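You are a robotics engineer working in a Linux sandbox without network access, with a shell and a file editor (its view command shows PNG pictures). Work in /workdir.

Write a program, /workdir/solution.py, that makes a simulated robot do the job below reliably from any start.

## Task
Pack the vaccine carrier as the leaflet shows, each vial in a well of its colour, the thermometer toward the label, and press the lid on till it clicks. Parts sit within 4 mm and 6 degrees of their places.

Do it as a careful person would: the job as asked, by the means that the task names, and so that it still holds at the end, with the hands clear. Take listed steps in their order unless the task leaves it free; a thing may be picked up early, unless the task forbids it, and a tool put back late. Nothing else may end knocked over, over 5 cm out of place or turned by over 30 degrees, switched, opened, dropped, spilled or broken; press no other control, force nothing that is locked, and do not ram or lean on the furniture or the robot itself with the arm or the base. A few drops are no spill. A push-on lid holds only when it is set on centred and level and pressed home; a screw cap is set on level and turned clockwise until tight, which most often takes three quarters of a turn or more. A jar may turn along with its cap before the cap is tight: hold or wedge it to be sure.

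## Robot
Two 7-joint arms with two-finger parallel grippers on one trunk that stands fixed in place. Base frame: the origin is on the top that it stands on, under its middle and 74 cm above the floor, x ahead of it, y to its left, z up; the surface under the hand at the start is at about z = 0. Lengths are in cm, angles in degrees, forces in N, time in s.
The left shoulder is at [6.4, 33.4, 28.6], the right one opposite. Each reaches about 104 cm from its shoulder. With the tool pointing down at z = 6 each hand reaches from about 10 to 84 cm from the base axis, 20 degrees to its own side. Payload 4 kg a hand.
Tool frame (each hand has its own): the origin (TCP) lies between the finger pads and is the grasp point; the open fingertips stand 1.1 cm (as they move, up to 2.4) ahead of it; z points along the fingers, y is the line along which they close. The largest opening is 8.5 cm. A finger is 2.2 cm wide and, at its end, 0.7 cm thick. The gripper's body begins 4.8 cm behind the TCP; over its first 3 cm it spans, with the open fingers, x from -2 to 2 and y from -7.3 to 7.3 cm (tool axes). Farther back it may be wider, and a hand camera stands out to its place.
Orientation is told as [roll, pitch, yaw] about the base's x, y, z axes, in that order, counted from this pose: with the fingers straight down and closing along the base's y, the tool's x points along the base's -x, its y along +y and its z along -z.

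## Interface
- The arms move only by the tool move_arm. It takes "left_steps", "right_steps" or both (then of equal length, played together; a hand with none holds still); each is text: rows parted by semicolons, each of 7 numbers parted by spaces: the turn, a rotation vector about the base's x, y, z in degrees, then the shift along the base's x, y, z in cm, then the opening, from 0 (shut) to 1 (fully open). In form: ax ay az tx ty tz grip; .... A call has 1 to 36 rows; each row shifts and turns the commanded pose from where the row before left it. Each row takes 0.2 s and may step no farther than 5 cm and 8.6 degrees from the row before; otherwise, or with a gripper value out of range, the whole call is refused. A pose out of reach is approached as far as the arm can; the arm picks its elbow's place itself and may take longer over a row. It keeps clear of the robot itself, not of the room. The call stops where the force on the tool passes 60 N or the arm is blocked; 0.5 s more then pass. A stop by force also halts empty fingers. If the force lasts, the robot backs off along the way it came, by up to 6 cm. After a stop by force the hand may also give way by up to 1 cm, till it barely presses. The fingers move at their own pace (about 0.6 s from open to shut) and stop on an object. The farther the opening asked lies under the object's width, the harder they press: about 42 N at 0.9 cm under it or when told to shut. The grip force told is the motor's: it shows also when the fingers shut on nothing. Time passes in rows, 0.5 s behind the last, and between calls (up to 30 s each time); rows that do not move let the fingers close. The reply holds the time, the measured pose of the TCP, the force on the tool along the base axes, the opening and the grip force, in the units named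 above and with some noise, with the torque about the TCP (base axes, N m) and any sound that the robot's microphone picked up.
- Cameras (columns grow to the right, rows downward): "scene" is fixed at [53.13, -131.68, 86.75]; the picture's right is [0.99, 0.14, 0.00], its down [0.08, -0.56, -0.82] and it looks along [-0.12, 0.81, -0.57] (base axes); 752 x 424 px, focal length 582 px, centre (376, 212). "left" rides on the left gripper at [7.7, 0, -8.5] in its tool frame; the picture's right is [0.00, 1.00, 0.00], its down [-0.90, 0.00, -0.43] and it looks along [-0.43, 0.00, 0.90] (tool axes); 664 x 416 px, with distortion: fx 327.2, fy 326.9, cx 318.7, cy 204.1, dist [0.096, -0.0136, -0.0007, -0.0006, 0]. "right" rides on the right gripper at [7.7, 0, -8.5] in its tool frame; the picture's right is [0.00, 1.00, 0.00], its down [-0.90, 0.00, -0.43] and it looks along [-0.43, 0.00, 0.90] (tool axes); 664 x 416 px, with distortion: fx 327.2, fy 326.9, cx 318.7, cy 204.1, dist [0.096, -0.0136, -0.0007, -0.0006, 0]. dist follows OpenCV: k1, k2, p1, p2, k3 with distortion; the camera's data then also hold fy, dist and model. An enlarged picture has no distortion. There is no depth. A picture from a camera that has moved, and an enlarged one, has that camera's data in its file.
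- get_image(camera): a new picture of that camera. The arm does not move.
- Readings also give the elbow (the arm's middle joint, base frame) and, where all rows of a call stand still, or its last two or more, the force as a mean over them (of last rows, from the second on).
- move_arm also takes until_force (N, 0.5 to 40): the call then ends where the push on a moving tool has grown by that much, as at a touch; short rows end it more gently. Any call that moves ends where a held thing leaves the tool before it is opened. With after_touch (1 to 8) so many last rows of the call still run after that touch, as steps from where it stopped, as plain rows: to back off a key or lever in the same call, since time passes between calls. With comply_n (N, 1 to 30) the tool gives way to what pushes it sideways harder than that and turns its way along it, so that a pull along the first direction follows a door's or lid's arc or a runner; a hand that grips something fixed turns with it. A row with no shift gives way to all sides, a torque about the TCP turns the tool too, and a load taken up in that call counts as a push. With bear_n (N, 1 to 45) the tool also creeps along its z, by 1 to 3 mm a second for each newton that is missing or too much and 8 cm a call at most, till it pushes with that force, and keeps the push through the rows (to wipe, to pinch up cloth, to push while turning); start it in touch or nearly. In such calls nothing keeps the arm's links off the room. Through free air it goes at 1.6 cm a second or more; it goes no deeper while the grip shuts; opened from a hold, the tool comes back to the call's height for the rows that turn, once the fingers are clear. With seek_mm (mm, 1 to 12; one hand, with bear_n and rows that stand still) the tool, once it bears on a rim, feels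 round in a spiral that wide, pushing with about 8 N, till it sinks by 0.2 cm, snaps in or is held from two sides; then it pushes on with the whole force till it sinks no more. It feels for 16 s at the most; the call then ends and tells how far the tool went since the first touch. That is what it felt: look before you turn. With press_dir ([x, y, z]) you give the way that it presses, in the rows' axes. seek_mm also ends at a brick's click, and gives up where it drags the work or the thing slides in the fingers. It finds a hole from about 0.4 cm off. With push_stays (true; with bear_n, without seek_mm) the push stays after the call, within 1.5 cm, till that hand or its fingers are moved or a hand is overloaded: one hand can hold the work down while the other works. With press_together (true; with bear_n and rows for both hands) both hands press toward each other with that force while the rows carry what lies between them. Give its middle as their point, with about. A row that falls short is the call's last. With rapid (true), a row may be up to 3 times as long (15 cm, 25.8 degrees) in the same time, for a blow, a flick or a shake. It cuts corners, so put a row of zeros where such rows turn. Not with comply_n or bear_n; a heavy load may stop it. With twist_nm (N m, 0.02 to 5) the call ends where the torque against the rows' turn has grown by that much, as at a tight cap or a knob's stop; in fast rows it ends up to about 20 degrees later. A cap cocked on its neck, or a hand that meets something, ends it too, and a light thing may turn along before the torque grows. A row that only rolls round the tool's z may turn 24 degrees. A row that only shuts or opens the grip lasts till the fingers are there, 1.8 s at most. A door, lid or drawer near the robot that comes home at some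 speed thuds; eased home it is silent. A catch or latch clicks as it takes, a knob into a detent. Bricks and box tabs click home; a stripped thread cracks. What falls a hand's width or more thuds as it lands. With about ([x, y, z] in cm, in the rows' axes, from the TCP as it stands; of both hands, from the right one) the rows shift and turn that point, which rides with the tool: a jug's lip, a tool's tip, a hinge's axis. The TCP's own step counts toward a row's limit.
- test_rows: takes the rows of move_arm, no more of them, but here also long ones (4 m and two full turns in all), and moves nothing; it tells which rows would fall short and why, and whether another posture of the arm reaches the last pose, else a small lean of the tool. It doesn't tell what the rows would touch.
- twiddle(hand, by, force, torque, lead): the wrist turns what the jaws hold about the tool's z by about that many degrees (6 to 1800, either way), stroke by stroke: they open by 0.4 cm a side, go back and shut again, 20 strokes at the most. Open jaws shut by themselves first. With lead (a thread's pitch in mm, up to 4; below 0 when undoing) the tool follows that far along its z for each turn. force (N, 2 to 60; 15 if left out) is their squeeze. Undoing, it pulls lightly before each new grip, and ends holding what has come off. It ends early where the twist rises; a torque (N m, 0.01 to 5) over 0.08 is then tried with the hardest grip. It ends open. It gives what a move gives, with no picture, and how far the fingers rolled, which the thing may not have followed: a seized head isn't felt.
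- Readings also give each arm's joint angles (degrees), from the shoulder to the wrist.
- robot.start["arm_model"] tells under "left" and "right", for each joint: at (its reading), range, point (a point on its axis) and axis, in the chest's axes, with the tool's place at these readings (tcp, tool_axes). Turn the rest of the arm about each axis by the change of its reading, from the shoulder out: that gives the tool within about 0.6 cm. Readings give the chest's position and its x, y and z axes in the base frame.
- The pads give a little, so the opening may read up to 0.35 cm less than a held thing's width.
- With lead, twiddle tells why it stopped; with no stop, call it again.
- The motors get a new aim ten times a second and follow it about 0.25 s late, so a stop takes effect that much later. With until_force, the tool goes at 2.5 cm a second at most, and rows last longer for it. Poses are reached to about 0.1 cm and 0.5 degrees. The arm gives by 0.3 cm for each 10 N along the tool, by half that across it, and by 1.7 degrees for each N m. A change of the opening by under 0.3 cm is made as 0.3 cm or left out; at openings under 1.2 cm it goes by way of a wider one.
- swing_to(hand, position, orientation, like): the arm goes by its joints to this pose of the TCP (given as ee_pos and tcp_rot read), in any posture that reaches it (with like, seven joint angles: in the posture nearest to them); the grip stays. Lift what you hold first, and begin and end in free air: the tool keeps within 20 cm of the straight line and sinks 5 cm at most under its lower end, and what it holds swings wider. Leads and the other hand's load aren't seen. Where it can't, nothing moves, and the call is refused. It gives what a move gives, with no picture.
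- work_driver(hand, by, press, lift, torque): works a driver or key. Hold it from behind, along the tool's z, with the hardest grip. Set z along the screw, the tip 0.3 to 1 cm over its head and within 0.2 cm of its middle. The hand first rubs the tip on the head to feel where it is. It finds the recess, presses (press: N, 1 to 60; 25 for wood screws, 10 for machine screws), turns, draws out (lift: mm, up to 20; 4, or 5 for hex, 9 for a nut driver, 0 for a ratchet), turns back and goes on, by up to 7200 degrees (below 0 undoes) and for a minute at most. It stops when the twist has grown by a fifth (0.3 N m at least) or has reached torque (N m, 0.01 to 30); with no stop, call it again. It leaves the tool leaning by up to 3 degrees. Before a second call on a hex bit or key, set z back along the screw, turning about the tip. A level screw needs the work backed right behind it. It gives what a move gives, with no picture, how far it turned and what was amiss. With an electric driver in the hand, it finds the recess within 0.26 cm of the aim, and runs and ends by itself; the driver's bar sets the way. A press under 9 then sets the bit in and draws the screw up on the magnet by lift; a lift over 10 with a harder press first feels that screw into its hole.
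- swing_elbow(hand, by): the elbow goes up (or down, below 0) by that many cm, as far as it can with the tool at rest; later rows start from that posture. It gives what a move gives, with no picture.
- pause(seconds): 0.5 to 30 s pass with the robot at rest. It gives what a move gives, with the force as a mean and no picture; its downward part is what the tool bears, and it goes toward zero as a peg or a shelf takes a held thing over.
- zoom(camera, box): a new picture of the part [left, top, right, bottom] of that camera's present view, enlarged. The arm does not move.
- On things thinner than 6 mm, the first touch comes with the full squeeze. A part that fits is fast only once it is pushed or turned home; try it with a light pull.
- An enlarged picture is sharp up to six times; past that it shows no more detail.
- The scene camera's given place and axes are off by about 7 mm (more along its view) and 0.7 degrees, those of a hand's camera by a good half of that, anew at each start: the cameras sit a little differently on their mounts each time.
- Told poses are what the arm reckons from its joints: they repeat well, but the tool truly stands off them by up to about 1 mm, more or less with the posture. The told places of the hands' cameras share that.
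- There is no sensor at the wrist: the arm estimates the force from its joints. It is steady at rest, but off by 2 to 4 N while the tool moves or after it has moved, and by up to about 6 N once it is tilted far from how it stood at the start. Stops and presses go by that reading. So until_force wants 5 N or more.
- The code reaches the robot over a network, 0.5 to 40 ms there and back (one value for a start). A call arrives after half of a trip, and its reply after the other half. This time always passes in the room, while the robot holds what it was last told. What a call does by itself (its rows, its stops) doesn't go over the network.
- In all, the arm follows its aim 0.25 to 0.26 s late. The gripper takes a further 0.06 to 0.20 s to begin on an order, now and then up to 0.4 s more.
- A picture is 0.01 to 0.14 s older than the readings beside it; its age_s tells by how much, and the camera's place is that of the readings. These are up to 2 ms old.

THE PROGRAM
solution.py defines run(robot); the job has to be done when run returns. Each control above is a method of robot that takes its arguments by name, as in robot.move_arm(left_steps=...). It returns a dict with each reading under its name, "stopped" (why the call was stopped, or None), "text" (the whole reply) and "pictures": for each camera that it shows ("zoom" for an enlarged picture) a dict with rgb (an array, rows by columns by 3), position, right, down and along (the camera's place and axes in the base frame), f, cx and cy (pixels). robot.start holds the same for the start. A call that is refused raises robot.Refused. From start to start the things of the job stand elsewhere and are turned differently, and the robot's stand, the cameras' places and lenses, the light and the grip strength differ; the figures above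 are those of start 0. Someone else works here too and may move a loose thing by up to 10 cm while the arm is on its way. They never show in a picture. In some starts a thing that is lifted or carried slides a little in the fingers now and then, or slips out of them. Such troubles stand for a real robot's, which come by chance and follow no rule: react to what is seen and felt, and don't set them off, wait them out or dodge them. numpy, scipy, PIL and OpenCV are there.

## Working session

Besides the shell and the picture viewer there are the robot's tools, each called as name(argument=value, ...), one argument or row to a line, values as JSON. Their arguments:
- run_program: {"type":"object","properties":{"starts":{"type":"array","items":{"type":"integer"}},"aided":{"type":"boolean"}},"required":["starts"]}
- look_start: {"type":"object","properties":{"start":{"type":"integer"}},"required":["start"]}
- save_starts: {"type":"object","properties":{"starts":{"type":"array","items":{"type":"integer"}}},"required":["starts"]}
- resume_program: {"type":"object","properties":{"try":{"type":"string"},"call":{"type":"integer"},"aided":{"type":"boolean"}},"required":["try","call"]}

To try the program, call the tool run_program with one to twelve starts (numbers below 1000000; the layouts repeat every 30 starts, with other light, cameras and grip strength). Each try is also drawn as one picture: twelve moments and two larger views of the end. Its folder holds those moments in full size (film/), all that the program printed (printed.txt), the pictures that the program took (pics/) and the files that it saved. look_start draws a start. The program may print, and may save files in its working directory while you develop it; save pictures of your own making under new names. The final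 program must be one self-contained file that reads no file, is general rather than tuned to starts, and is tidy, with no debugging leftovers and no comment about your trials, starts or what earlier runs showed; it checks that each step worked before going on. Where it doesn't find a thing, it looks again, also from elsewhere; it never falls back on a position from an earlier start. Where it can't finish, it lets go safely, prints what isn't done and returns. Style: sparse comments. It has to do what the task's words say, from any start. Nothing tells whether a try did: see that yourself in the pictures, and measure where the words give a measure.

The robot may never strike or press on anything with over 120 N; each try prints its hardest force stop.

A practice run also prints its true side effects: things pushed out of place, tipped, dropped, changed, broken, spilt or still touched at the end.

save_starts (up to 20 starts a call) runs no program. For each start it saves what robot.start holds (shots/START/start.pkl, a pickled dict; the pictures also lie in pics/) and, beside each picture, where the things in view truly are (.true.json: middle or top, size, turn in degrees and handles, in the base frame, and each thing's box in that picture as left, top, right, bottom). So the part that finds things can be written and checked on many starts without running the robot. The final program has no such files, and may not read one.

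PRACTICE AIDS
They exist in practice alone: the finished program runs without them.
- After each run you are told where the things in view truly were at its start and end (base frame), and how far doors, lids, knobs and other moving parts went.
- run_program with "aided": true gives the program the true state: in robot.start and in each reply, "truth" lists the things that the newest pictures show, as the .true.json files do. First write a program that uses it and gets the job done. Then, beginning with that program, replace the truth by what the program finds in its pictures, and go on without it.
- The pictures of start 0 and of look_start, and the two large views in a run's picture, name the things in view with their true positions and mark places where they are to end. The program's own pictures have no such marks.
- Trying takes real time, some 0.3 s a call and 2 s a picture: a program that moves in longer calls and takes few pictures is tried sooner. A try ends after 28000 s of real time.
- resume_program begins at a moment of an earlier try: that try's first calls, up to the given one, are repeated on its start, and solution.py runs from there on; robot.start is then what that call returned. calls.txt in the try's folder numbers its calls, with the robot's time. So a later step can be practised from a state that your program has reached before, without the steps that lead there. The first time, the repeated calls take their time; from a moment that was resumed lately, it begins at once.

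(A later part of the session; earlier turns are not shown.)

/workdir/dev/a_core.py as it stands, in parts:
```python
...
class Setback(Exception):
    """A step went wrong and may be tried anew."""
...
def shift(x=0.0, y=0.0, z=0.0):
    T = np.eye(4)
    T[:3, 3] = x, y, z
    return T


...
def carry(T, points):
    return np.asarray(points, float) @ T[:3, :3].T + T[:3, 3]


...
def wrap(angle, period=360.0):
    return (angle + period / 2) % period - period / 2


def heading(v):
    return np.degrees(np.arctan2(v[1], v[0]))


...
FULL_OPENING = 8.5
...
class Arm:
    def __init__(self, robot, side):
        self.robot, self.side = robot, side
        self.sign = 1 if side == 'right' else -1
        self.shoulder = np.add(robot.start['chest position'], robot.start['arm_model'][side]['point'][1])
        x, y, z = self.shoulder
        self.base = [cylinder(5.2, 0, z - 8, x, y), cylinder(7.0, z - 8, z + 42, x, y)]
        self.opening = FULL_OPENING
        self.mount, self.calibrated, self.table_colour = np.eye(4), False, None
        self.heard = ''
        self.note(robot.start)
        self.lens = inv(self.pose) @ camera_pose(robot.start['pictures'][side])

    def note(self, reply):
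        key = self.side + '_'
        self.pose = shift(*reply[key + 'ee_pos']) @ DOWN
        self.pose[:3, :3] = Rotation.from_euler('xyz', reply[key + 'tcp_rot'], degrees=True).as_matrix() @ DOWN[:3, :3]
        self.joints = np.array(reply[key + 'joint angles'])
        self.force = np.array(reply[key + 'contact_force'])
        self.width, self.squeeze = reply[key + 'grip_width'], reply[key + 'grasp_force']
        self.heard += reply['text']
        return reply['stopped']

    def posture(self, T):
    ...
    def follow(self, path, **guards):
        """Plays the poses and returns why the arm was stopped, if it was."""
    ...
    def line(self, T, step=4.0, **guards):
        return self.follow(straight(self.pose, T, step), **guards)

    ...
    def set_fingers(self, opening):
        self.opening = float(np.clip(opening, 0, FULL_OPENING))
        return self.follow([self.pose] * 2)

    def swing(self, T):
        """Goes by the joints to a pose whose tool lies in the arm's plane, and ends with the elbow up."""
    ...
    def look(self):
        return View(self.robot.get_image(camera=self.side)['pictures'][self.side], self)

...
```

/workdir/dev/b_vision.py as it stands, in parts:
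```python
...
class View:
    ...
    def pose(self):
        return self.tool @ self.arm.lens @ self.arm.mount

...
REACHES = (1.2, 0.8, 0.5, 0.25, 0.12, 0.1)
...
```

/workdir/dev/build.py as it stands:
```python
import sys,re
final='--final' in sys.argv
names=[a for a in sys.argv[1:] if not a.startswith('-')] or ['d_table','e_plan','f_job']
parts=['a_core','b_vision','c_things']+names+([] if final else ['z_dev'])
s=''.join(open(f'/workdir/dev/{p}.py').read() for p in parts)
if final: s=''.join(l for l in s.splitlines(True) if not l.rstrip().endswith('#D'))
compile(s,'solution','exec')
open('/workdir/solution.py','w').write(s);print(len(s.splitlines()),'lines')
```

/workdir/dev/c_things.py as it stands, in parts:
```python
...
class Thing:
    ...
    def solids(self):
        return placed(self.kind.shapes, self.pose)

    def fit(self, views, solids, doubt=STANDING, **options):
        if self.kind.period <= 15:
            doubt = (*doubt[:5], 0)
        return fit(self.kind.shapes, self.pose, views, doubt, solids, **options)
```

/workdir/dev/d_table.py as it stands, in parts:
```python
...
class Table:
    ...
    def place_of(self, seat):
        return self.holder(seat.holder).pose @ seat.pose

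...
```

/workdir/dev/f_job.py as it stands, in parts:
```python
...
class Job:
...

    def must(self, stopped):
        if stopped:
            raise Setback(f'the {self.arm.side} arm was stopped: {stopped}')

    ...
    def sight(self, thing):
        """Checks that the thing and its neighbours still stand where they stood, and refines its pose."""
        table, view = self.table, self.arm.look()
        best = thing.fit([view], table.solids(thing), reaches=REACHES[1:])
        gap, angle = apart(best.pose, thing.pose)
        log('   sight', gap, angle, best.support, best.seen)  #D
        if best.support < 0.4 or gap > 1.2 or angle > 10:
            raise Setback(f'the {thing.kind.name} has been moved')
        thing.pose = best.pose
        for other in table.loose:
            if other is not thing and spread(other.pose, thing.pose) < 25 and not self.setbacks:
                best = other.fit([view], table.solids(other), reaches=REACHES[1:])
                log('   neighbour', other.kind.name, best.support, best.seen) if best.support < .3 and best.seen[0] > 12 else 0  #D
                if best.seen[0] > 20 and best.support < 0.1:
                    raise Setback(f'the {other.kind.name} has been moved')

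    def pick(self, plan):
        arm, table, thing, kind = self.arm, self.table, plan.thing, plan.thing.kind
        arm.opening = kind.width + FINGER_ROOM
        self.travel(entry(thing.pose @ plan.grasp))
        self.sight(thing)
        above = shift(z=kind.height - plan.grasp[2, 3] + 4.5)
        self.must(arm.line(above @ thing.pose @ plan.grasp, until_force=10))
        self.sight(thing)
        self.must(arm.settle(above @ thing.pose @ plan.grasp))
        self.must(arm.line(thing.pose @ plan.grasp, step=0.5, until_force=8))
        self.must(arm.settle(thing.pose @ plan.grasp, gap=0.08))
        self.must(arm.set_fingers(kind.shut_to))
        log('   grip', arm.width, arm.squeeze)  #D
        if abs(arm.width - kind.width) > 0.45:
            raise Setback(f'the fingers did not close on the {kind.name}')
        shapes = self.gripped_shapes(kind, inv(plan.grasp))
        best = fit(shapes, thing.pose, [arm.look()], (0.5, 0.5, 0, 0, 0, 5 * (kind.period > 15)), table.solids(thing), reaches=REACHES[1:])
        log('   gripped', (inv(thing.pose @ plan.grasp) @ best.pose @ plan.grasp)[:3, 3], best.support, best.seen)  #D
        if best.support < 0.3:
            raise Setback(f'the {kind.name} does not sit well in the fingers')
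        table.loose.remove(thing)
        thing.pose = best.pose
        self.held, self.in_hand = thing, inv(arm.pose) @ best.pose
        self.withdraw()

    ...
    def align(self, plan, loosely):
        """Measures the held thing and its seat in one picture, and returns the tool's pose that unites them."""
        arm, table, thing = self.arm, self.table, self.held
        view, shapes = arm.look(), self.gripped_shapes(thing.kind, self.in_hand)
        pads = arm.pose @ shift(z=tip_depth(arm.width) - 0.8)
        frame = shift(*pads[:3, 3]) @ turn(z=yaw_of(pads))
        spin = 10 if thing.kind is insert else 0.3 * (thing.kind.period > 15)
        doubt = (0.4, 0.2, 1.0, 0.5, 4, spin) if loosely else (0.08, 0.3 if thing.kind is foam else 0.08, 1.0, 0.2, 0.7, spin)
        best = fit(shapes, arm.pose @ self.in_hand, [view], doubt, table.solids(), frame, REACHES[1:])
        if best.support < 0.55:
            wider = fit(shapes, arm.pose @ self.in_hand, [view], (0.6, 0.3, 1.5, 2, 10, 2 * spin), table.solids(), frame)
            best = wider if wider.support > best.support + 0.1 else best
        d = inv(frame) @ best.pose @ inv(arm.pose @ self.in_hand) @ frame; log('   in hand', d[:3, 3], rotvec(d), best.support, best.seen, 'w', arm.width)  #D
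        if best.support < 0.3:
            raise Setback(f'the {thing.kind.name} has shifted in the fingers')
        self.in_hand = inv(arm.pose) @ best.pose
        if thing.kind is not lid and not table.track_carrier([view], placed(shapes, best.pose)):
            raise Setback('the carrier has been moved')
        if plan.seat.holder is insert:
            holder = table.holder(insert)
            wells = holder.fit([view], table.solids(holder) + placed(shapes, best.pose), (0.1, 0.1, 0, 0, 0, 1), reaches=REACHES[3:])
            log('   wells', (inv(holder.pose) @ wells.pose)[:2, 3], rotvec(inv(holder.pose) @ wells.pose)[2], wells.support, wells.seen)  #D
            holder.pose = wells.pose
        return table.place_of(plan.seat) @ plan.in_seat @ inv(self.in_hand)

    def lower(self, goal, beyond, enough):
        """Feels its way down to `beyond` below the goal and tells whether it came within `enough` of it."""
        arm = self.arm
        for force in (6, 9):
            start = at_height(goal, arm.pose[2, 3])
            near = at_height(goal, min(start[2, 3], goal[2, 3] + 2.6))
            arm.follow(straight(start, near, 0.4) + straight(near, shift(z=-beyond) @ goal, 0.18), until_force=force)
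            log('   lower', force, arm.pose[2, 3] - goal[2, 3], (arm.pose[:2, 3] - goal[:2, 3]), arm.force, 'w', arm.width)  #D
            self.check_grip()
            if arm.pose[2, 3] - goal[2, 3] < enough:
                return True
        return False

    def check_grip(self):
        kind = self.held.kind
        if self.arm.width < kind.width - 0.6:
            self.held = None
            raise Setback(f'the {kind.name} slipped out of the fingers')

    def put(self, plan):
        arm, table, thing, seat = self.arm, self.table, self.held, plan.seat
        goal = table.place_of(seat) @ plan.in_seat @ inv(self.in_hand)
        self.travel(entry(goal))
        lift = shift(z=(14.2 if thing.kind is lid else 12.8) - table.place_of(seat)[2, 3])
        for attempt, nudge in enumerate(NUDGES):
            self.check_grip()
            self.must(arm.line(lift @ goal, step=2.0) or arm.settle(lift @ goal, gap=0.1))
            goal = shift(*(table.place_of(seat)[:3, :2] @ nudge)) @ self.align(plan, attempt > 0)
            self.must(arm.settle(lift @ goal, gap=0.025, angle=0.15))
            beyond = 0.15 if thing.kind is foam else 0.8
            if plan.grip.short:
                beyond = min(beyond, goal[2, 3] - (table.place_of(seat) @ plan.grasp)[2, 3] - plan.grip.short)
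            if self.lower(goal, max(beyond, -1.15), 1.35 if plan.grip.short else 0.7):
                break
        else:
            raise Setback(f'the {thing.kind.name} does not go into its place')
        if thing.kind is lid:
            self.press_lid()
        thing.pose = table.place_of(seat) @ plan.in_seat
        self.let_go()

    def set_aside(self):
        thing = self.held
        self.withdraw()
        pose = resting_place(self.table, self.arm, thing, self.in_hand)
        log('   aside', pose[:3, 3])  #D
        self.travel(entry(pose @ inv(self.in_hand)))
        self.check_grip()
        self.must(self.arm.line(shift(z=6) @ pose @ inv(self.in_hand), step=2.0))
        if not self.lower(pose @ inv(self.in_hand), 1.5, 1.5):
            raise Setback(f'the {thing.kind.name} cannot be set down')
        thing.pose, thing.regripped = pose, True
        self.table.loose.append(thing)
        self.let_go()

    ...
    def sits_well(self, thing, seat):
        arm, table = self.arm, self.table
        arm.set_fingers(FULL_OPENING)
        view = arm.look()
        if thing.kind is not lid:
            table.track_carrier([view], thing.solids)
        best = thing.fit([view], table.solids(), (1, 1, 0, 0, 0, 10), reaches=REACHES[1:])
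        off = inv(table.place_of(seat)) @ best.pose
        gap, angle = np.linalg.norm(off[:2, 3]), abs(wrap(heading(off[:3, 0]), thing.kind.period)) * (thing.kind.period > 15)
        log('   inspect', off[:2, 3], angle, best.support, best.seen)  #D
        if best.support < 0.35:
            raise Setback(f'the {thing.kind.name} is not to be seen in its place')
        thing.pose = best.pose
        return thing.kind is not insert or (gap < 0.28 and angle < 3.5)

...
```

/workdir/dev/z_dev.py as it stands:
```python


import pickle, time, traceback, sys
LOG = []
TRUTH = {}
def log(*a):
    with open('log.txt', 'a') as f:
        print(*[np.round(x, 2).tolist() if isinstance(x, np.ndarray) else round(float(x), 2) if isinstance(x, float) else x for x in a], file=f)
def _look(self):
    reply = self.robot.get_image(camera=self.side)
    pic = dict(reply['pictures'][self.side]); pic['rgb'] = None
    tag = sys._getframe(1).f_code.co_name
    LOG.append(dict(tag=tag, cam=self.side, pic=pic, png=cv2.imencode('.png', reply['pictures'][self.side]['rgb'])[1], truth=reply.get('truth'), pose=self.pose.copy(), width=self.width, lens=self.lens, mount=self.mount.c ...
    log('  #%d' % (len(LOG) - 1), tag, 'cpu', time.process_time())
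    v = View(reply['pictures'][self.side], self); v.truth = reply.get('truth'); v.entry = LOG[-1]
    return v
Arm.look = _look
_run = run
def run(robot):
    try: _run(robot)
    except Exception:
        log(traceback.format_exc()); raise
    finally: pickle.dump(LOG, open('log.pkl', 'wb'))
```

View /workdir/dev/m1.png

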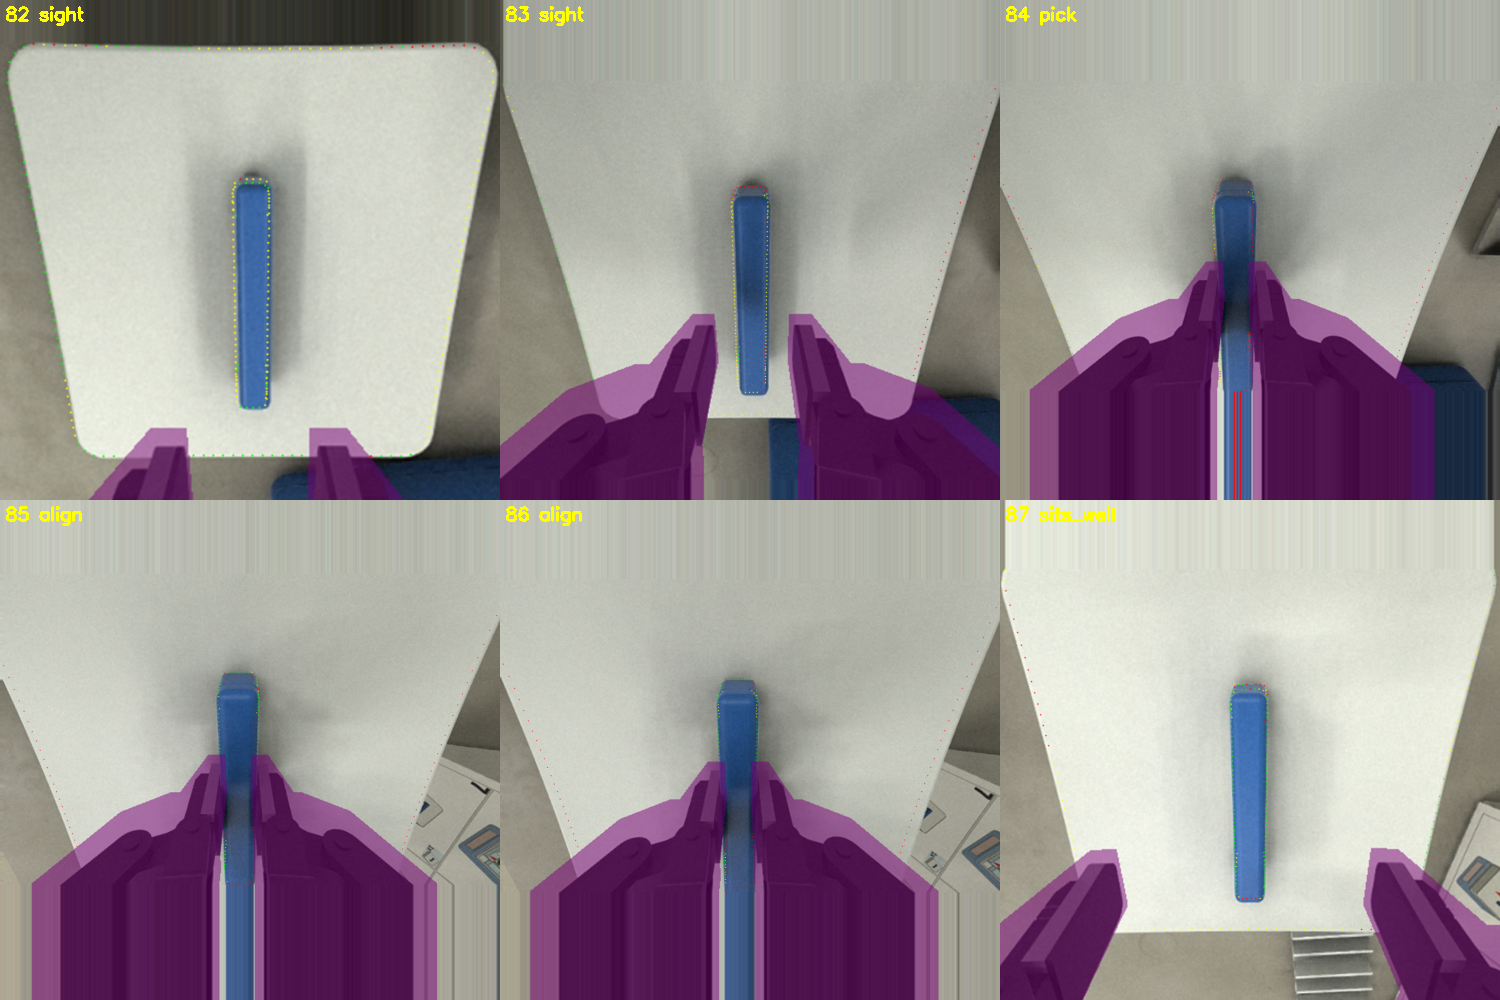

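```bash
cd /workdir/dev && python3 - <<'E'
s=open('a_core.py').read()
s=s.replace("        self.heard = ''\n","        self.heard, self.dropped = '', False\n")
s=s.replace("        self.heard += reply['text']\n","        self.heard += reply['text']\n        self.dropped |= 'left the tool' in (reply['stopped'] or '')\n")
s=s.replace("""        self.opening = float(np.clip(opening, 0, FULL_OPENING))
        return self.follow([self.pose] * 2)""","""        self.opening = float(np.clip(opening, 0, FULL_OPENING))
        stopped = self.follow([self.pose] * 2)
        self.dropped = False
        return stopped""")
open('a_core.py','w').write(s)
s=open('f_job.py').read()
s=s.replace("""    def must(self, stopped):
        if stopped:
""","""    def must(self, stopped=None):
        \"\"\"Raises a setback if the held thing is gone or the move was stopped.\"\"\"
        if self.held and (self.arm.dropped or self.arm.width < self.held.kind.width - 0.6):
            name, self.held = self.held.kind.name, None
            log('   dropped at', self.arm.pose[:3, 3], self.arm.heard[-300:].split('heard')[1:])  #D
            raise Setback(f'the {name} slipped out of the fingers')
        if stopped:
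""")
a=s.index('    def check_grip(');b=s.index('    def put(')
s=s[:a]+s[b:]
s=s.replace("""            self.check_grip()
            self.must(arm.line(lift""","""            self.must(arm.line(lift""").replace("""        self.check_grip()
        self.must(self.arm.line(shift(z=6)""","""        self.must(self.arm.line(shift(z=6)""").replace("self.check_grip()","self.must()")
s=s.replace("""        best = fit(shapes, thing.pose, [arm.look()], (0.5, 0.5, 0, 0, 0, 5 * (kind.period > 15)), table.solids(thing), reaches=REACHES[1:])
""","""        # Held by its handle, the lid shows no edge that tells its place along the handle.
        doubt = (0.5 * (kind is not lid), 0.5, 0, 0, 0, 5 * (kind.period > 15))
        best = fit(shapes, thing.pose, [arm.look()], doubt, table.solids(thing), reaches=REACHES[1:])
""")
s=s.replace("""        best = fit(shapes, arm.pose @ self.in_hand, [view], doubt, table.solids(), frame, REACHES[1:])
""","""        free = np.array([thing.kind is not lid, 1, 1, 1, 1, 1])
        best = fit(shapes, arm.pose @ self.in_hand, [view], free * doubt, table.solids(), frame, REACHES[1:])
""").replace("[view], (0.6, 0.3, 1.5, 2, 10, 2 * spin), table","[view], free * (0.6, 0.3, 1.5, 2, 10, 2 * spin), table")
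s=s.replace("log('   sight', gap, angle, best.support, best.seen)","log('   sight', gap, angle, best.support, best.seen, err(thing.kind, best.pose))")
s=s.replace("[:3, 3], best.support, best.seen)  #D\n        if best.support < 0.3:\n            raise Setback(f'the {kind.name} does","[:3, 3], best.support, best.seen, err(kind, best.pose))  #D\n        if best.support < 0.3:\n            raise Setback(f'the {kind.name} does")
s=s.replace("best.seen, 'w', arm.width)","best.seen, 'w', arm.width, err(thing.kind, best.pose))")
s=s.replace("log('   inspect', off[:2, 3], angle, best.support, best.seen)","log('   inspect', off[:2, 3], angle, best.support, best.seen, 'TRUE', err(thing.kind, table.place_of(seat)))")
open('f_job.py','w').write(s)
s=open('z_dev.py').read()
s=s.replace("def _look(self):","""def err(kind, pose):
    ts = [t for t in LOG[-1]['truth'] or [] if kind.name in t['name'] and 'rack' not in t['name']]
    if not ts: return ''
    c = carry(pose, [0, 0, kind.height / 2]); t = min(ts, key=lambda t: np.linalg.norm(c - t['centre']))
    return 'e' + str((c - t['centre']).round(2).tolist() + [round(float(wrap(heading(pose[:3, 0]) - t['yaw'], kind.period)), 1)] * (kind.period > 15)).replace(' ', '')
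def _look(self):""")
open('z_dev.py','w').write(s)
E
python3 build.py; cat > sm.py <<'E'
# summary of logs: sm.py NNN
import sys,glob,re
for d in sorted(glob.glob(f'/workdir/runs/{sys.argv[1]}_*'),key=lambda d:int(d.split('start')[-1])):
    L=open(d+'/log.txt').read().splitlines();out=[];cur='';n=0;last=''
    for l in L:
        if l.startswith('  #'): last=l.split()[0]
        if l.startswith('== plan'):
            cur=l[8:13].strip();n=0
            if ' left ' in l or 'STAGE' in l: out.append(cur+(':L' if ' left ' in l else '')+(':stage' if 'STAGE' in l else ''))
        if l.startswith('   in hand'):
            n+=1
            if n>1: out.append(f'{cur}:retry{last}')
        if l.startswith('SETBACK'): out.append(f'[{l[8:70]} {last}]')
        if l.startswith('   dropped'): out.append(l[3:70])
        if l.startswith('Traceback'): out.append('CRASH '+L[-2])
        if l.startswith('   press') and ('False' in l): out.append('nosnap')
        m=re.search(r'TRUE e\[(.*)\]',l)
        if m:
            v=[float(x) for x in m[1].split(',')]
            if (v[0]**2+v[1]**2)**.5>.3 or abs(v[2])>.25 or (len(v)>3 and abs(v[3])>3): out.append(f'{cur}:OFF{v}')
    print(d.split('start')[-1],' '.join(out))
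E
```

```text
1341 lines
```

run_program(
  starts=[1,3,5,7,8,9,10,16,18,19,21,24],
  aided=true,
)

```text
start 1: the program ran to its end; ended at 722 s after 423 calls; force stops 0; side effects: none; picture: runs/019_start1/film.png
truly, at the start (base frame, cm): ice pack middle [49.1, -25.0, 5.2], turned 53.0 degrees; ice pack middle [53.8, -28.7, 5.2], turned 53.0 degrees; ice pack middle [58.6, -32.3, 5.2], turned 53.0 degrees; ice pack middle [62.2, -51.4, 4.8], turned 76.0 degrees; vial insert middle [9.3, -13.3, 3.6], turned -48.0 degrees; vaccine vial middle [42.4, -8.2, 2.5], turned -18.0 degrees; vaccine vial middle [22.6, 10.0, 2.5], turned -154.0 degrees; diluent vial middle [26.8, 6.0, 2.5], turned 72.0 degrees; thermometer middle [11.1, -0.9, 3.4], turned 9.0 degrees; foam pad middle [30.7, -45.7, 1.7], turned -23.0 degrees; carrier lid middle [38.0, 16.0, 4.6], turned 47.0 degrees; ice pack rack middle [56.2, -30.5, 1.3], turned -37.0 degrees; vaccine carrier middle [31.5, -18.0, 4.9], turned -45.0 degrees
truly, at the end (base frame, cm): ice pack middle [36.3, -22.9, 6.8], turned -135.0 degrees; ice pack middle [26.8, -22.9, 6.8], turned 135.0 degrees; ice pack middle [26.7, -13.2, 6.8], turned -135.0 degrees; ice pack middle [36.2, -13.1, 6.8], turned 135.0 degrees; foam pad middle [31.3, -17.9, 11.4], turned -45.0 degrees; carrier lid middle [38.0, 16.0, 4.6], turned 47.0 degrees
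Setback: the foam pad slipped out of the fingers.
Setback: no foam pad is to be seen.
Setback: no foam pad is to be seen.
Giving up. Not packed: foam pad, lid

start 3: the program ran to its end; ended at 648 s after 338 calls; force stops 0; side effects: none; picture: runs/019_start3/film.png
truly, at the start (base frame, cm): ice pack middle [67.8, -39.0, 4.8], turned -148.0 degrees; ice pack middle [53.1, -41.0, 4.8], turned -54.0 degrees; ice pack middle [57.8, -25.3, 5.2], turned 52.0 degrees; ice pack middle [62.5, -29.0, 5.2], turned 52.0 degrees; vial insert middle [14.5, 2.6, 3.6], turned -22.0 degrees; vaccine vial middle [9.8, 11.6, 2.5], turned 162.0 degrees; vaccine vial middle [4.2, 22.2, 2.5], turned -133.0 degrees; diluent vial middle [32.7, 23.7, 2.5], turned -35.0 degrees; diluent vial middle [25.5, 20.4, 2.5], turned 32.0 degrees; thermometer middle [19.7, 11.2, 3.4], turned 41.0 degrees; foam pad middle [23.8, -33.3, 1.7], turned 45.0 degrees; carrier lid middle [44.1, 13.3, 4.6], turned -53.0 degrees; ice pack rack middle [55.4, -23.4, 1.3], turned -38.0 degrees; vaccine carrier middle [31.5, -11.0, 4.9], turned -45.0 degrees; leaflet middle [71.5, -11.8, 13.3], turned -50.0 degrees
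truly, at the end (base frame, cm): ice pack middle [68.3, -44.2, 1.4], turned -91.0 degrees; ice pack middle [26.7, -6.1, 6.8], turned -135.0 degrees; ice pack middle [36.2, -15.8, 6.8], turned -135.0 degrees; ice pack middle [36.3, -6.1, 6.8], turned -45.0 degrees; vial insert middle [14.5, 2.6, 3.6], turned -22.0 degrees; vaccine vial middle [9.8, 11.6, 2.5], turned 162.0 degrees; vaccine vial middle [4.2, 22.2, 2.5], turned -133.0 degrees; diluent vial middle [32.7, 23.7, 2.5], turned -35.0 degrees; diluent vial middle [25.5, 20.4, 2.5], turned 32.0 degrees; thermometer middle [19.7, 11.2, 3.4], turned 41.0 degrees; foam pad middle [23.8, -33.3, 1.7], turned 45.0 degrees; carrier lid middle [44.1, 13.3, 4.6], turned -53.0 degrees
Setback: the ice pack slipped out of the fingers.
Setback: the ice pack slipped out of the fingers.
Setback: no ice pack is to be seen.
Setback: no ice pack is to be seen.
Setback: no ice pack is to be seen.
Giving up. Not packed: ice pack, vial insert, vaccine vial, vaccine vial, diluent vial, diluent vial, thermometer, foam pad, lid

start 5: the program ran to its end; ended at 701 s after 429 calls; force stops 0; side effects: none; picture: runs/019_start5/film.png
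truly, at the start (base frame, cm): ice pack middle [50.2, -16.2, 5.2], turned 47.0 degrees; ice pack middle [47.5, 2.0, 4.8], turned 58.0 degrees; ice pack middle [59.0, -24.4, 5.2], turned 47.0 degrees; ice pack middle [61.7, -42.8, 4.8], turned -7.0 degrees; vial insert middle [20.1, 2.9, 3.6], turned -38.0 degrees; vaccine vial middle [8.6, 10.8, 2.5], turned 79.0 degrees; vaccine vial middle [26.4, -26.0, 2.5], turned 136.0 degrees; diluent vial middle [24.7, 12.0, 2.5], turned -164.0 degrees; diluent vial middle [38.3, 2.2, 2.5], turned 162.0 degrees; thermometer middle [11.9, 6.9, 3.4], turned 9.0 degrees; foam pad middle [47.3, -32.6, 1.7], turned -160.0 degrees; carrier lid middle [41.9, 20.0, 4.6], turned -55.0 degrees; vaccine carrier middle [31.5, -11.0, 4.9], turned -45.0 degrees; leaflet middle [73.6, -11.6, 13.3], turned -51.0 degrees; ice pack rack middle [56.8, -22.4, 1.3], turned -43.0 degrees
truly, at the end (base frame, cm): ice pack middle [36.2, -6.1, 6.8], turned 135.0 degrees; ice pack middle [36.3, -15.7, 6.8], turned 45.0 degrees; ice pack middle [26.7, -6.1, 6.8], turned -135.0 degrees; ice pack middle [26.7, -15.7, 6.8], turned 135.0 degrees; diluent vial middle [35.3, -10.9, 4.9], turned -78.0 degrees; foam pad middle [31.2, -10.8, 11.4], turned 45.0 degrees; carrier lid middle [31.5, -11.0, 13.3], turned 135.0 degrees; vaccine carrier middle [31.5, -11.0, 4.9], turned -45.0 degrees; ice pack rack middle [56.8, -22.4, 1.3], turned -43.0 degrees; leaflet middle [73.6, -11.6, 13.3], turned -51.0 degrees
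Setback: the ice pack slipped out of the fingers.
Setback: the foam pad has been moved.
Setback: the foam pad slipped out of the fingers.
The carrier is packed and its lid has clicked shut.

start 7: the program ran to its end; ended at 516 s after 312 calls; force stops 0; side effects: none; picture: runs/019_start7/film.png
truly, at the start (base frame, cm): ice pack middle [50.1, -22.8, 5.2], turned 42.0 degrees; ice pack middle [67.8, -44.9, 4.8], turned -60.0 degrees; ice pack middle [58.1, -31.7, 5.2], turned 42.0 degrees; ice pack middle [60.1, -49.3, 4.8], turned 155.0 degrees; vial insert middle [13.0, -4.2, 3.6], turned 123.0 degrees; vaccine vial middle [24.7, 14.8, 2.5], turned 180.0 degrees; vaccine vial middle [53.2, -3.3, 2.5], turned -169.0 degrees; diluent vial middle [13.5, -29.4, 2.5], turned -42.0 degrees; diluent vial middle [33.5, 22.0, 2.5], turned -4.0 degrees; thermometer middle [17.4, 12.9, 3.4], turned -4.0 degrees; foam pad middle [41.5, -40.4, 1.7], turned 85.0 degrees; carrier lid middle [42.7, 9.2, 4.6], turned -43.0 degrees; vaccine carrier middle [31.5, -18.0, 4.9], turned -45.0 degrees; ice pack rack middle [56.1, -29.5, 1.3], turned -48.0 degrees; leaflet middle [73.6, -18.6, 13.3], turned -51.0 degrees
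truly, at the end (base frame, cm): ice pack middle [36.2, -13.2, 6.8], turned 135.0 degrees; ice pack middle [36.4, -22.8, 6.8], turned -135.0 degrees; ice pack middle [26.6, -13.1, 6.8], turned -135.0 degrees; ice pack middle [26.6, -22.9, 6.8], turned -45.0 degrees; vial insert middle [31.5, -18.1, 5.6], turned -45.0 degrees; vaccine vial middle [31.4, -14.2, 4.9], turned 136.0 degrees; vaccine vial middle [27.7, -18.1, 4.9], turned 56.0 degrees; diluent vial middle [13.5, -29.4, 2.5], turned -42.0 degrees; diluent vial middle [31.5, -21.8, 4.9], turned -93.0 degrees; thermometer middle [17.4, 12.9, 3.4], turned -4.0 degrees; foam pad middle [41.5, -40.4, 1.7], turned 85.0 degrees; carrier lid middle [42.7, 9.2, 4.6], turned -43.0 degrees; vaccine carrier middle [31.5, -18.0, 4.9], turned -45.0 degrees; ice pack rack middle [56.1, -29.5, 1.3], turned -48.0 degrees
Setback: the diluent vial cannot be reached.
Setback: the right arm was stopped: fell short.
Setback: the right arm was stopped: fell short.
Giving up. Not packed: diluent vial, thermometer, foam pad, lid

start 8: the program ran to its end; ended at 685 s after 420 calls; force stops 0; side effects: none; picture: runs/019_start8/film.png
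truly, at the start (base frame, cm): ice pack middle [54.9, -0.3, 4.8], turned 66.0 degrees; ice pack middle [54.1, -26.5, 5.2], turned 48.0 degrees; ice pack middle [51.2, -46.8, 4.8], turned 119.0 degrees; ice pack middle [69.4, -48.9, 4.8], turned -7.0 degrees; vial insert middle [12.5, -7.7, 3.6], turned -31.0 degrees; vaccine vial middle [48.9, -8.5, 2.5], turned -157.0 degrees; vaccine vial middle [10.4, 9.4, 2.5], turned -164.0 degrees; diluent vial middle [51.5, 6.4, 2.5], turned 45.0 degrees; diluent vial middle [40.7, -3.8, 2.5], turned 68.0 degrees; thermometer middle [19.6, 6.8, 3.4], turned -10.0 degrees; foam pad middle [34.1, -44.2, 1.7], turned -62.0 degrees; carrier lid middle [38.1, 17.6, 4.6], turned 134.0 degrees; vaccine carrier middle [31.5, -18.0, 4.9], turned -45.0 degrees; ice pack rack middle [56.3, -28.5, 1.3], turned -42.0 degrees
truly, at the end (base frame, cm): ice pack middle [26.7, -13.2, 6.8], turned 45.0 degrees; ice pack middle [36.4, -13.2, 6.8], turned -45.0 degrees; ice pack middle [36.4, -22.9, 6.8], turned 45.0 degrees; ice pack middle [26.7, -22.9, 6.8], turned 134.0 degrees; vial insert middle [31.6, -18.1, 5.6], turned -45.0 degrees; vaccine vial middle [31.6, -14.3, 4.9], turned 106.0 degrees; foam pad middle [30.9, -17.4, 11.6], turned -133.0 degrees; carrier lid middle [38.1, 17.6, 4.6], turned 134.0 degrees
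Setback: the foam pad is not to be seen in its place.
Setback: no foam pad is to be seen.
Setback: no foam pad is to be seen.
Giving up. Not packed: foam pad, lid

start 9: the program ran to its end; ended at 681 s after 404 calls; force stops 0; side effects: none; picture: runs/019_start9/film.png
truly, at the start (base frame, cm): ice pack middle [50.5, -1.3, 4.8], turned 174.0 degrees; ice pack middle [44.0, -50.4, 4.8], turned 89.0 degrees; ice pack middle [58.7, -31.6, 5.2], turned 46.0 degrees; ice pack middle [65.3, -48.5, 4.8], turned -149.0 degrees; vial insert middle [11.7, -6.2, 3.6], turned -45.0 degrees; vaccine vial middle [46.9, -8.3, 2.5], turned -54.0 degrees; vaccine vial middle [24.2, 4.7, 2.5], turned -88.0 degrees; diluent vial middle [11.9, 16.5, 2.5], turned -103.0 degrees; diluent vial middle [22.8, -30.4, 2.5], turned -30.0 degrees; thermometer middle [8.2, 7.6, 3.4], turned 17.0 degrees; foam pad middle [38.0, -37.7, 1.7], turned 128.0 degrees; carrier lid middle [37.2, 14.7, 4.6], turned 143.0 degrees; ice pack rack middle [56.6, -29.5, 1.3], turned -44.0 degrees; vaccine carrier middle [31.5, -18.0, 4.9], turned -45.0 degrees; leaflet middle [73.7, -19.8, 13.3], turned -51.0 degrees
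truly, at the end (base frame, cm): ice pack middle [26.7, -22.9, 6.8], turned -45.0 degrees; ice pack middle [36.3, -22.8, 6.8], turned 45.0 degrees; ice pack middle [36.3, -13.1, 6.8], turned -45.0 degrees; ice pack middle [26.6, -13.1, 6.8], turned -135.0 degrees; vial insert middle [31.4, -18.0, 5.6], turned -45.0 degrees; vaccine vial middle [27.6, -18.1, 4.9], turned -160.0 degrees; vaccine vial middle [31.4, -14.2, 4.9], turned 2.0 degrees; diluent vial middle [31.4, -21.8, 4.9], turned -12.0 degrees; diluent vial middle [35.2, -18.1, 4.9], turned 90.0 degrees; foam pad middle [31.6, -17.9, 11.4], turned 45.0 degrees; carrier lid middle [31.5, -18.0, 13.3], turned -45.0 degrees; vaccine carrier middle [31.5, -18.0, 4.9], turned -45.0 degrees; ice pack rack middle [56.6, -29.5, 1.3], turned -44.0 degrees; leaflet middle [73.7, -19.8, 13.3], turned -51.0 degrees
Setback: the foam pad has been moved.
The carrier is packed and its lid has clicked shut.

start 10: the program ran to its end; ended at 645 s after 379 calls; force stops 0; side effects: none; picture: runs/019_start10/film.png
truly, at the start (base frame, cm): ice pack middle [46.9, -26.2, 5.2], turned 43.0 degrees; ice pack middle [51.0, -30.5, 5.2], turned 43.0 degrees; ice pack middle [55.2, -34.9, 5.2], turned 43.0 degrees; ice pack middle [65.8, -45.6, 4.8], turned -8.0 degrees; vial insert middle [10.4, -11.6, 3.6], turned 150.0 degrees; vaccine vial middle [42.8, -16.9, 2.5], turned 141.0 degrees; vaccine vial middle [16.5, -0.5, 2.5], turned 38.0 degrees; diluent vial middle [16.0, 14.3, 2.5], turned -124.0 degrees; diluent vial middle [56.4, -0.3, 2.5], turned 152.0 degrees; thermometer middle [13.8, 7.4, 3.4], turned 42.0 degrees; foam pad middle [39.9, -52.9, 1.7], turned 58.0 degrees; carrier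 lid middle [35.2, 8.5, 4.6], turned -51.0 degrees; ice pack rack middle [53.1, -32.7, 1.3], turned -47.0 degrees; vaccine carrier middle [27.9, -21.6, 4.9], turned -45.0 degrees; leaflet middle [70.4, -22.8, 13.3], turned -50.0 degrees
truly, at the end (base frame, cm): ice pack middle [32.7, -16.7, 6.8], turned 135.0 degrees; ice pack middle [32.8, -26.4, 6.8], turned -135.0 degrees; ice pack middle [23.2, -16.7, 6.8], turned -135.0 degrees; ice pack middle [23.1, -26.4, 6.8], turned 135.0 degrees; vial insert middle [27.9, -21.6, 5.6], turned -45.0 degrees; vaccine vial middle [27.9, -17.8, 4.9], turned -10.0 degrees; vaccine vial middle [24.1, -21.6, 4.9], turned 35.0 degrees; diluent vial middle [27.9, -25.4, 4.9], turned -32.0 degrees; diluent vial middle [31.7, -21.6, 4.9], turned 151.0 degrees; thermometer middle [25.7, -23.8, 5.8], turned 45.0 degrees; foam pad middle [45.4, -55.7, 1.7], turned 59.0 degrees; carrier lid middle [35.2, 8.5, 4.6], turned -51.0 degrees; ice pack rack middle [53.1, -32.7, 1.3], turned -47.0 degrees; vaccine carrier middle [27.9, -21.6, 4.9], turned -45.0 degrees; leaflet middle [70.4, -22.8, 13.3], turned -50.0 degrees
Setback: the foam pad slipped out of the fingers.
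Setback: the foam pad has been moved.
Setback: the foam pad slipped out of the fingers.
Giving up. Not packed: foam pad, lid

start 16: the program ran to its end; ended at 724 s after 438 calls; force stops 0; side effects: none; picture: runs/019_start16/film.png
truly, at the start (base frame, cm): ice pack middle [50.1, -21.5, 5.2], turned 42.0 degrees; ice pack middle [68.7, -49.1, 4.8], turned 168.0 degrees; ice pack middle [20.4, -39.2, 4.8], turned -159.0 degrees; ice pack middle [62.2, -34.8, 5.2], turned 42.0 degrees; vial insert middle [8.6, -12.3, 3.6], turned -59.0 degrees; vaccine vial middle [14.7, 16.1, 2.5], turned 63.0 degrees; vaccine vial middle [28.7, 2.2, 2.5], turned -132.0 degrees; diluent vial middle [21.2, 5.6, 2.5], turned -178.0 degrees; diluent vial middle [22.0, 11.8, 2.5], turned 77.0 degrees; thermometer middle [16.1, -2.4, 3.4], turned 11.0 degrees; foam pad middle [38.3, -49.1, 1.7], turned -85.0 degrees; carrier lid middle [43.5, 10.8, 4.6], turned -134.0 degrees; leaflet middle [73.6, -18.6, 13.3], turned -51.0 degrees; vaccine carrier middle [31.5, -18.0, 4.9], turned -45.0 degrees; ice pack rack middle [56.2, -28.1, 1.3], turned -48.0 degrees
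truly, at the end (base frame, cm): ice pack middle [36.3, -22.8, 6.8], turned 45.0 degrees; ice pack middle [26.7, -22.9, 6.8], turned -45.0 degrees; ice pack middle [26.7, -13.3, 6.8], turned -135.0 degrees; ice pack middle [36.3, -13.1, 6.8], turned -45.0 degrees; vial insert middle [31.6, -18.1, 5.6], turned -45.0 degrees; vaccine vial middle [14.8, 16.0, 2.5], turned 62.0 degrees; vaccine vial middle [31.5, -14.3, 4.9], turned -41.0 degrees; diluent vial middle [21.2, 5.6, 2.5], turned -178.0 degrees; diluent vial middle [22.0, 11.8, 2.5], turned 77.0 degrees; thermometer middle [16.1, -2.4, 3.4], turned 11.0 degrees; foam pad middle [38.3, -49.1, 1.7], turned -85.0 degrees; carrier lid middle [43.5, 10.8, 4.6], turned -134.0 degrees; vaccine carrier middle [31.5, -18.0, 4.9], turned -45.0 degrees
Setback: the vaccine vial is not to be seen in its place.
Setback: the vaccine vial does not go into its place.
Setback: the vaccine vial does not go into its place.
Giving up. Not packed: vaccine vial, vaccine vial, diluent vial, diluent vial, thermometer, foam pad, lid

start 18: the program ran to its end; ended at 626 s after 379 calls; force stops 0; side effects: none; picture: runs/019_start18/film.png
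truly, at the start (base frame, cm): ice pack middle [40.1, -34.1, 5.2], turned -2.0 degrees; ice pack middle [55.5, -12.9, 4.8], turned 112.0 degrees; ice pack middle [39.7, -46.1, 5.2], turned -2.0 degrees; ice pack middle [26.3, -51.8, 4.8], turned -155.0 degrees; vial insert middle [20.4, 3.4, 3.6], turned 173.0 degrees; vaccine vial middle [37.9, -0.6, 2.5], turned -75.0 degrees; vaccine vial middle [48.7, -10.8, 2.5], turned -122.0 degrees; diluent vial middle [45.1, -4.9, 2.5], turned 65.0 degrees; diluent vial middle [63.7, -14.4, 2.5], turned -102.0 degrees; thermometer middle [36.6, 15.6, 3.4], turned -5.0 degrees; foam pad middle [24.1, -40.0, 1.7], turned 165.0 degrees; carrier lid middle [56.7, 11.6, 4.6], turned -7.0 degrees; leaflet middle [58.9, -45.2, 13.3], turned -96.0 degrees; ice pack rack middle [39.8, -43.1, 1.3], turned -92.0 degrees; vaccine carrier middle [29.5, -15.0, 4.9], turned -90.0 degrees
truly, at the end (base frame, cm): carrier lid middle [29.5, -15.0, 13.3], turned -90.0 degrees; vaccine carrier middle [29.5, -15.0, 4.9], turned -90.0 degrees; ice pack rack middle [39.8, -43.1, 1.3], turned -92.0 degrees; leaflet middle [58.9, -45.2, 13.3], turned -96.0 degrees
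The carrier is packed and its lid has clicked shut.

start 19: the program ran to its end; ended at 515 s after 268 calls; force stops 0; side effects: none; picture: runs/019_start19/film.png
truly, at the start (base frame, cm): ice pack middle [53.2, -19.2, 5.2], turned 50.0 degrees; ice pack middle [59.9, 3.8, 4.8], turned 18.0 degrees; ice pack middle [54.7, -43.9, 4.8], turned -152.0 degrees; ice pack middle [72.7, -44.7, 4.8], turned 74.0 degrees; vial insert middle [14.3, -6.0, 3.6], turned -44.0 degrees; vaccine vial middle [29.1, 4.2, 2.5], turned 4.0 degrees; vaccine vial middle [24.0, 17.1, 2.5], turned -92.0 degrees; diluent vial middle [20.0, -18.7, 2.5], turned 142.0 degrees; diluent vial middle [14.3, 12.2, 2.5], turned 170.0 degrees; thermometer middle [19.3, 10.7, 3.4], turned 36.0 degrees; foam pad middle [42.9, -34.9, 1.7], turned -31.0 degrees; carrier lid middle [45.9, 12.4, 4.6], turned -43.0 degrees; vaccine carrier middle [35.0, -14.5, 4.9], turned -45.0 degrees; ice pack rack middle [60.1, -24.9, 1.3], turned -40.0 degrees; leaflet middle [78.6, -16.1, 13.3], turned -52.0 degrees
truly, at the end (base frame, cm): ice pack middle [39.9, -9.6, 6.8], turned 135.0 degrees; ice pack middle [61.0, -0.1, 1.6], turned 12.0 degrees; ice pack middle [30.2, -9.6, 6.8], turned -135.0 degrees; ice pack middle [30.2, -19.3, 6.8], turned 135.0 degrees; vial insert middle [14.3, -6.0, 3.6], turned -44.0 degrees; vaccine vial middle [29.1, 4.2, 2.5], turned 4.0 degrees; vaccine vial middle [24.0, 17.1, 2.5], turned -92.0 degrees; diluent vial middle [20.0, -18.7, 2.5], turned 142.0 degrees; diluent vial middle [14.3, 12.2, 2.5], turned 170.0 degrees; thermometer middle [19.3, 10.7, 3.4], turned 36.0 degrees; foam pad middle [42.9, -34.9, 1.7], turned -31.0 degrees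; carrier lid middle [45.9, 12.4, 4.6], turned -43.0 degrees
Setback: the ice pack slipped out of the fingers.
Setback: no ice pack is to be seen.
Setback: no ice pack is to be seen.
Setback: no ice pack is to be seen.
Giving up. Not packed: ice pack, vial insert, vaccine vial, vaccine vial, diluent vial, diluent vial, thermometer, foam pad, lid

start 21: the program ran to its end; ended at 660 s after 395 calls; force stops 0; side effects: none; picture: runs/019_start21/film.png
truly, at the start (base frame, cm): ice pack middle [39.7, -36.2, 5.2], turned -7.0 degrees; ice pack middle [39.0, -42.2, 5.2], turned -7.0 degrees; ice pack middle [38.3, -48.1, 5.2], turned -7.0 degrees; ice pack middle [25.7, -46.1, 4.8], turned -64.0 degrees; vial insert middle [20.0, 3.0, 3.6], turned -95.0 degrees; vaccine vial middle [43.5, 12.7, 2.5], turned -169.0 degrees; vaccine vial middle [49.6, 9.1, 2.5], turned 177.0 degrees; diluent vial middle [56.7, 6.4, 2.5], turned -167.0 degrees; diluent vial middle [18.6, 15.2, 2.5], turned -134.0 degrees; thermometer middle [35.6, 18.8, 3.4], turned -7.0 degrees; foam pad middle [25.4, -33.6, 1.7], turned -84.0 degrees; carrier lid middle [55.8, -9.4, 4.6], turned -101.0 degrees; vaccine carrier middle [29.5, -15.0, 4.9], turned -90.0 degrees; ice pack rack middle [38.6, -45.1, 1.3], turned -97.0 degrees; leaflet middle [58.6, -45.5, 13.3], turned -96.0 degrees
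truly, at the end (base frame, cm): ice pack middle [36.3, -14.9, 6.8], turned 90.0 degrees; vaccine vial middle [27.0, -12.2, 4.9], turned -11.0 degrees; vaccine vial middle [32.4, -12.3, 4.9], turned 40.0 degrees; diluent vial middle [26.9, -17.6, 4.9], turned 86.0 degrees; thermometer middle [26.5, -14.9, 5.8], turned -1.0 degrees; carrier lid middle [29.5, -15.0, 13.3], turned 90.0 degrees; vaccine carrier middle [29.5, -15.0, 4.9], turned -90.0 degrees; ice pack rack middle [38.6, -45.1, 1.3], turned -97.0 degrees; leaflet middle [58.6, -45.5, 13.3], turned -96.0 degrees
Setback: the lid has been moved.
The carrier is packed and its lid has clicked shut.

start 24: the program ran to its end; ended at 886 s after 560 calls; force stops 0; side effects: none; picture: runs/019_start24/film.png
truly, at the start (base frame, cm): ice pack middle [57.5, 4.3, 4.8], turned 39.0 degrees; ice pack middle [53.4, -26.9, 5.2], turned 46.0 degrees; ice pack middle [57.7, -31.1, 5.2], turned 46.0 degrees; ice pack middle [66.0, -47.2, 4.8], turned 50.0 degrees; vial insert middle [9.1, -10.4, 3.6], turned -65.0 degrees; vaccine vial middle [20.7, -0.1, 2.5], turned -152.0 degrees; vaccine vial middle [13.1, -24.0, 2.5], turned -127.0 degrees; diluent vial middle [45.9, -7.8, 2.5], turned -23.0 degrees; diluent vial middle [18.2, 17.0, 2.5], turned -177.0 degrees; thermometer middle [28.0, 3.9, 3.4], turned -4.0 degrees; foam pad middle [40.4, -36.4, 1.7], turned 177.0 degrees; carrier lid middle [40.2, 12.3, 4.6], turned 48.0 degrees; vaccine carrier middle [31.5, -18.0, 4.9], turned -45.0 degrees; ice pack rack middle [55.5, -29.0, 1.3], turned -44.0 degrees; leaflet middle [72.9, -20.4, 13.3], turned -50.0 degrees
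truly, at the end (base frame, cm): ice pack middle [57.5, 4.3, 4.8], turned 39.0 degrees; ice pack middle [36.4, -13.2, 6.8], turned -45.0 degrees; ice pack middle [58.0, -30.9, 5.2], turned 44.0 degrees; ice pack middle [36.3, -22.8, 6.8], turned 45.0 degrees; vial insert middle [9.1, -10.4, 3.6], turned -65.0 degrees; vaccine vial middle [20.7, -0.1, 2.5], turned -152.0 degrees; vaccine vial middle [13.1, -24.0, 2.5], turned -127.0 degrees; diluent vial middle [45.9, -7.8, 2.5], turned -23.0 degrees; diluent vial middle [18.2, 17.0, 2.5], turned -177.0 degrees; thermometer middle [28.0, 3.9, 3.4], turned -4.0 degrees; foam pad middle [40.4, -36.4, 1.7], turned 177.0 degrees; carrier lid middle [40.2, 12.3, 4.6], turned 48.0 degrees; ice pack rack middle [55.5, -29.0, 1.3], turned -45.0 degrees; leaflet middle [72.9, -20.4, 13.3], turned -50.0 degrees; vaccine carrier middle [31.5, -18.0, 4.9], turned -45.0 degrees
Setback: the ice pack slipped out of the fingers.
Setback: the ice pack does not go into its place.
Setback: the ice pack does not go into its place.
Setback: the ice pack does not go into its place.
Setback: the ice pack does not go into its place.
Giving up. Not packed: ice pack, ice pack, ice pack, vial insert, vaccine vial, vaccine vial, diluent vial, diluent vial, thermometer, foam pad, lid
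```

```bash
cd /workdir/dev; python3 sm.py 019
```

```text
1 dropped at [31.3, -17.94, 14.58] [] [the foam pad slipped out of the fingers #66] [no foam pad is to be seen #90] [no foam pad is to be seen #109]
3 dropped at [67.74, -38.99, 24.09] [': thud\nstopped in row 6 (right [the ice pack slipped out of the fingers #20] dropped at [62.5, -29.02, 19.85] [] [the ice pack slipped out of the fingers #47] ice p:retry#71 [no ice pack is to be seen #77] [no ice pack is to be seen #96] [no ice pack is to be seen #115]
5 dropped at [47.5, 1.89, 19.6] [] [the ice pack slipped out of the fingers #25] [the foam pad has been moved #65] dropped at [47.26, -32.64, 8.15] [] [the foam pad slipped out of the fingers #86] foam:OFF[0.28, -0.18, 0.0, -0.0]
7 [the diluent vial cannot be reached #57] dilue:stage [the right arm was stopped: fell short #67] [the right arm was stopped: fell short #68]
8 foam:OFF[0.69, -0.71, -0.2, -2.1] [the foam pad is not to be seen in its place #67] [no foam pad is to be seen #90] [no foam pad is to be seen #109]
9 dilue:L [the foam pad has been moved #69]
10 dilue:L dropped at [39.75, -53.02, 20.08] [': thud\nstopped in row 7 (right [the foam pad slipped out of the fingers #69] [the foam pad has been moved #79] dropped at [45.42, -55.92, 8.51] [] [the foam pad slipped out of the fingers #90]
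16 [the vaccine vial is not to be seen in its place #42] vacci:retry#71 vacci:retry#72 vacci:retry#73 vacci:retry#74 vacci:retry#75 [the vaccine vial does not go into its place #75] vacci:retry#99 vacci:retry#100 vacci:retry#101 vacci:retry#102 vacci:retry#103 [the vaccine vial does not go into its place #103]
18 lid [:L
19 dropped at [59.24, 3.62, 23.41] [] [the ice pack slipped out of the fingers #25] [no ice pack is to be seen #54] [no ice pack is to be seen #73] [no ice pack is to be seen #92]
21 vial:retry#37 [the lid has been moved #55] lid [:retry#83
24 ice p:retry#17 dropped at [36.43, -22.81, 21.89] [] [the ice pack slipped out of the fingers #17] ice p:retry#46 ice p:retry#47 ice p:retry#48 ice p:retry#49 ice p:retry#50 [the ice pack does not go into its place #50] ice p:retry#79 ice p:retry#80 ice p:retry#81 ice p:retry#82 ice p:retry#83 [the ice pack does not go into its place #83] ice p:retry#107 ice p:retry#108 ice p:retry#109 ice p:retry#110 ice p:retry#111 [the ice pack does not go into its place #111] ice p:retry#135 ice p:retry#136 ice p:retry#137 ice p:retry#138 ice p:retry#139 [the ice pack does not go into its place #139]
```

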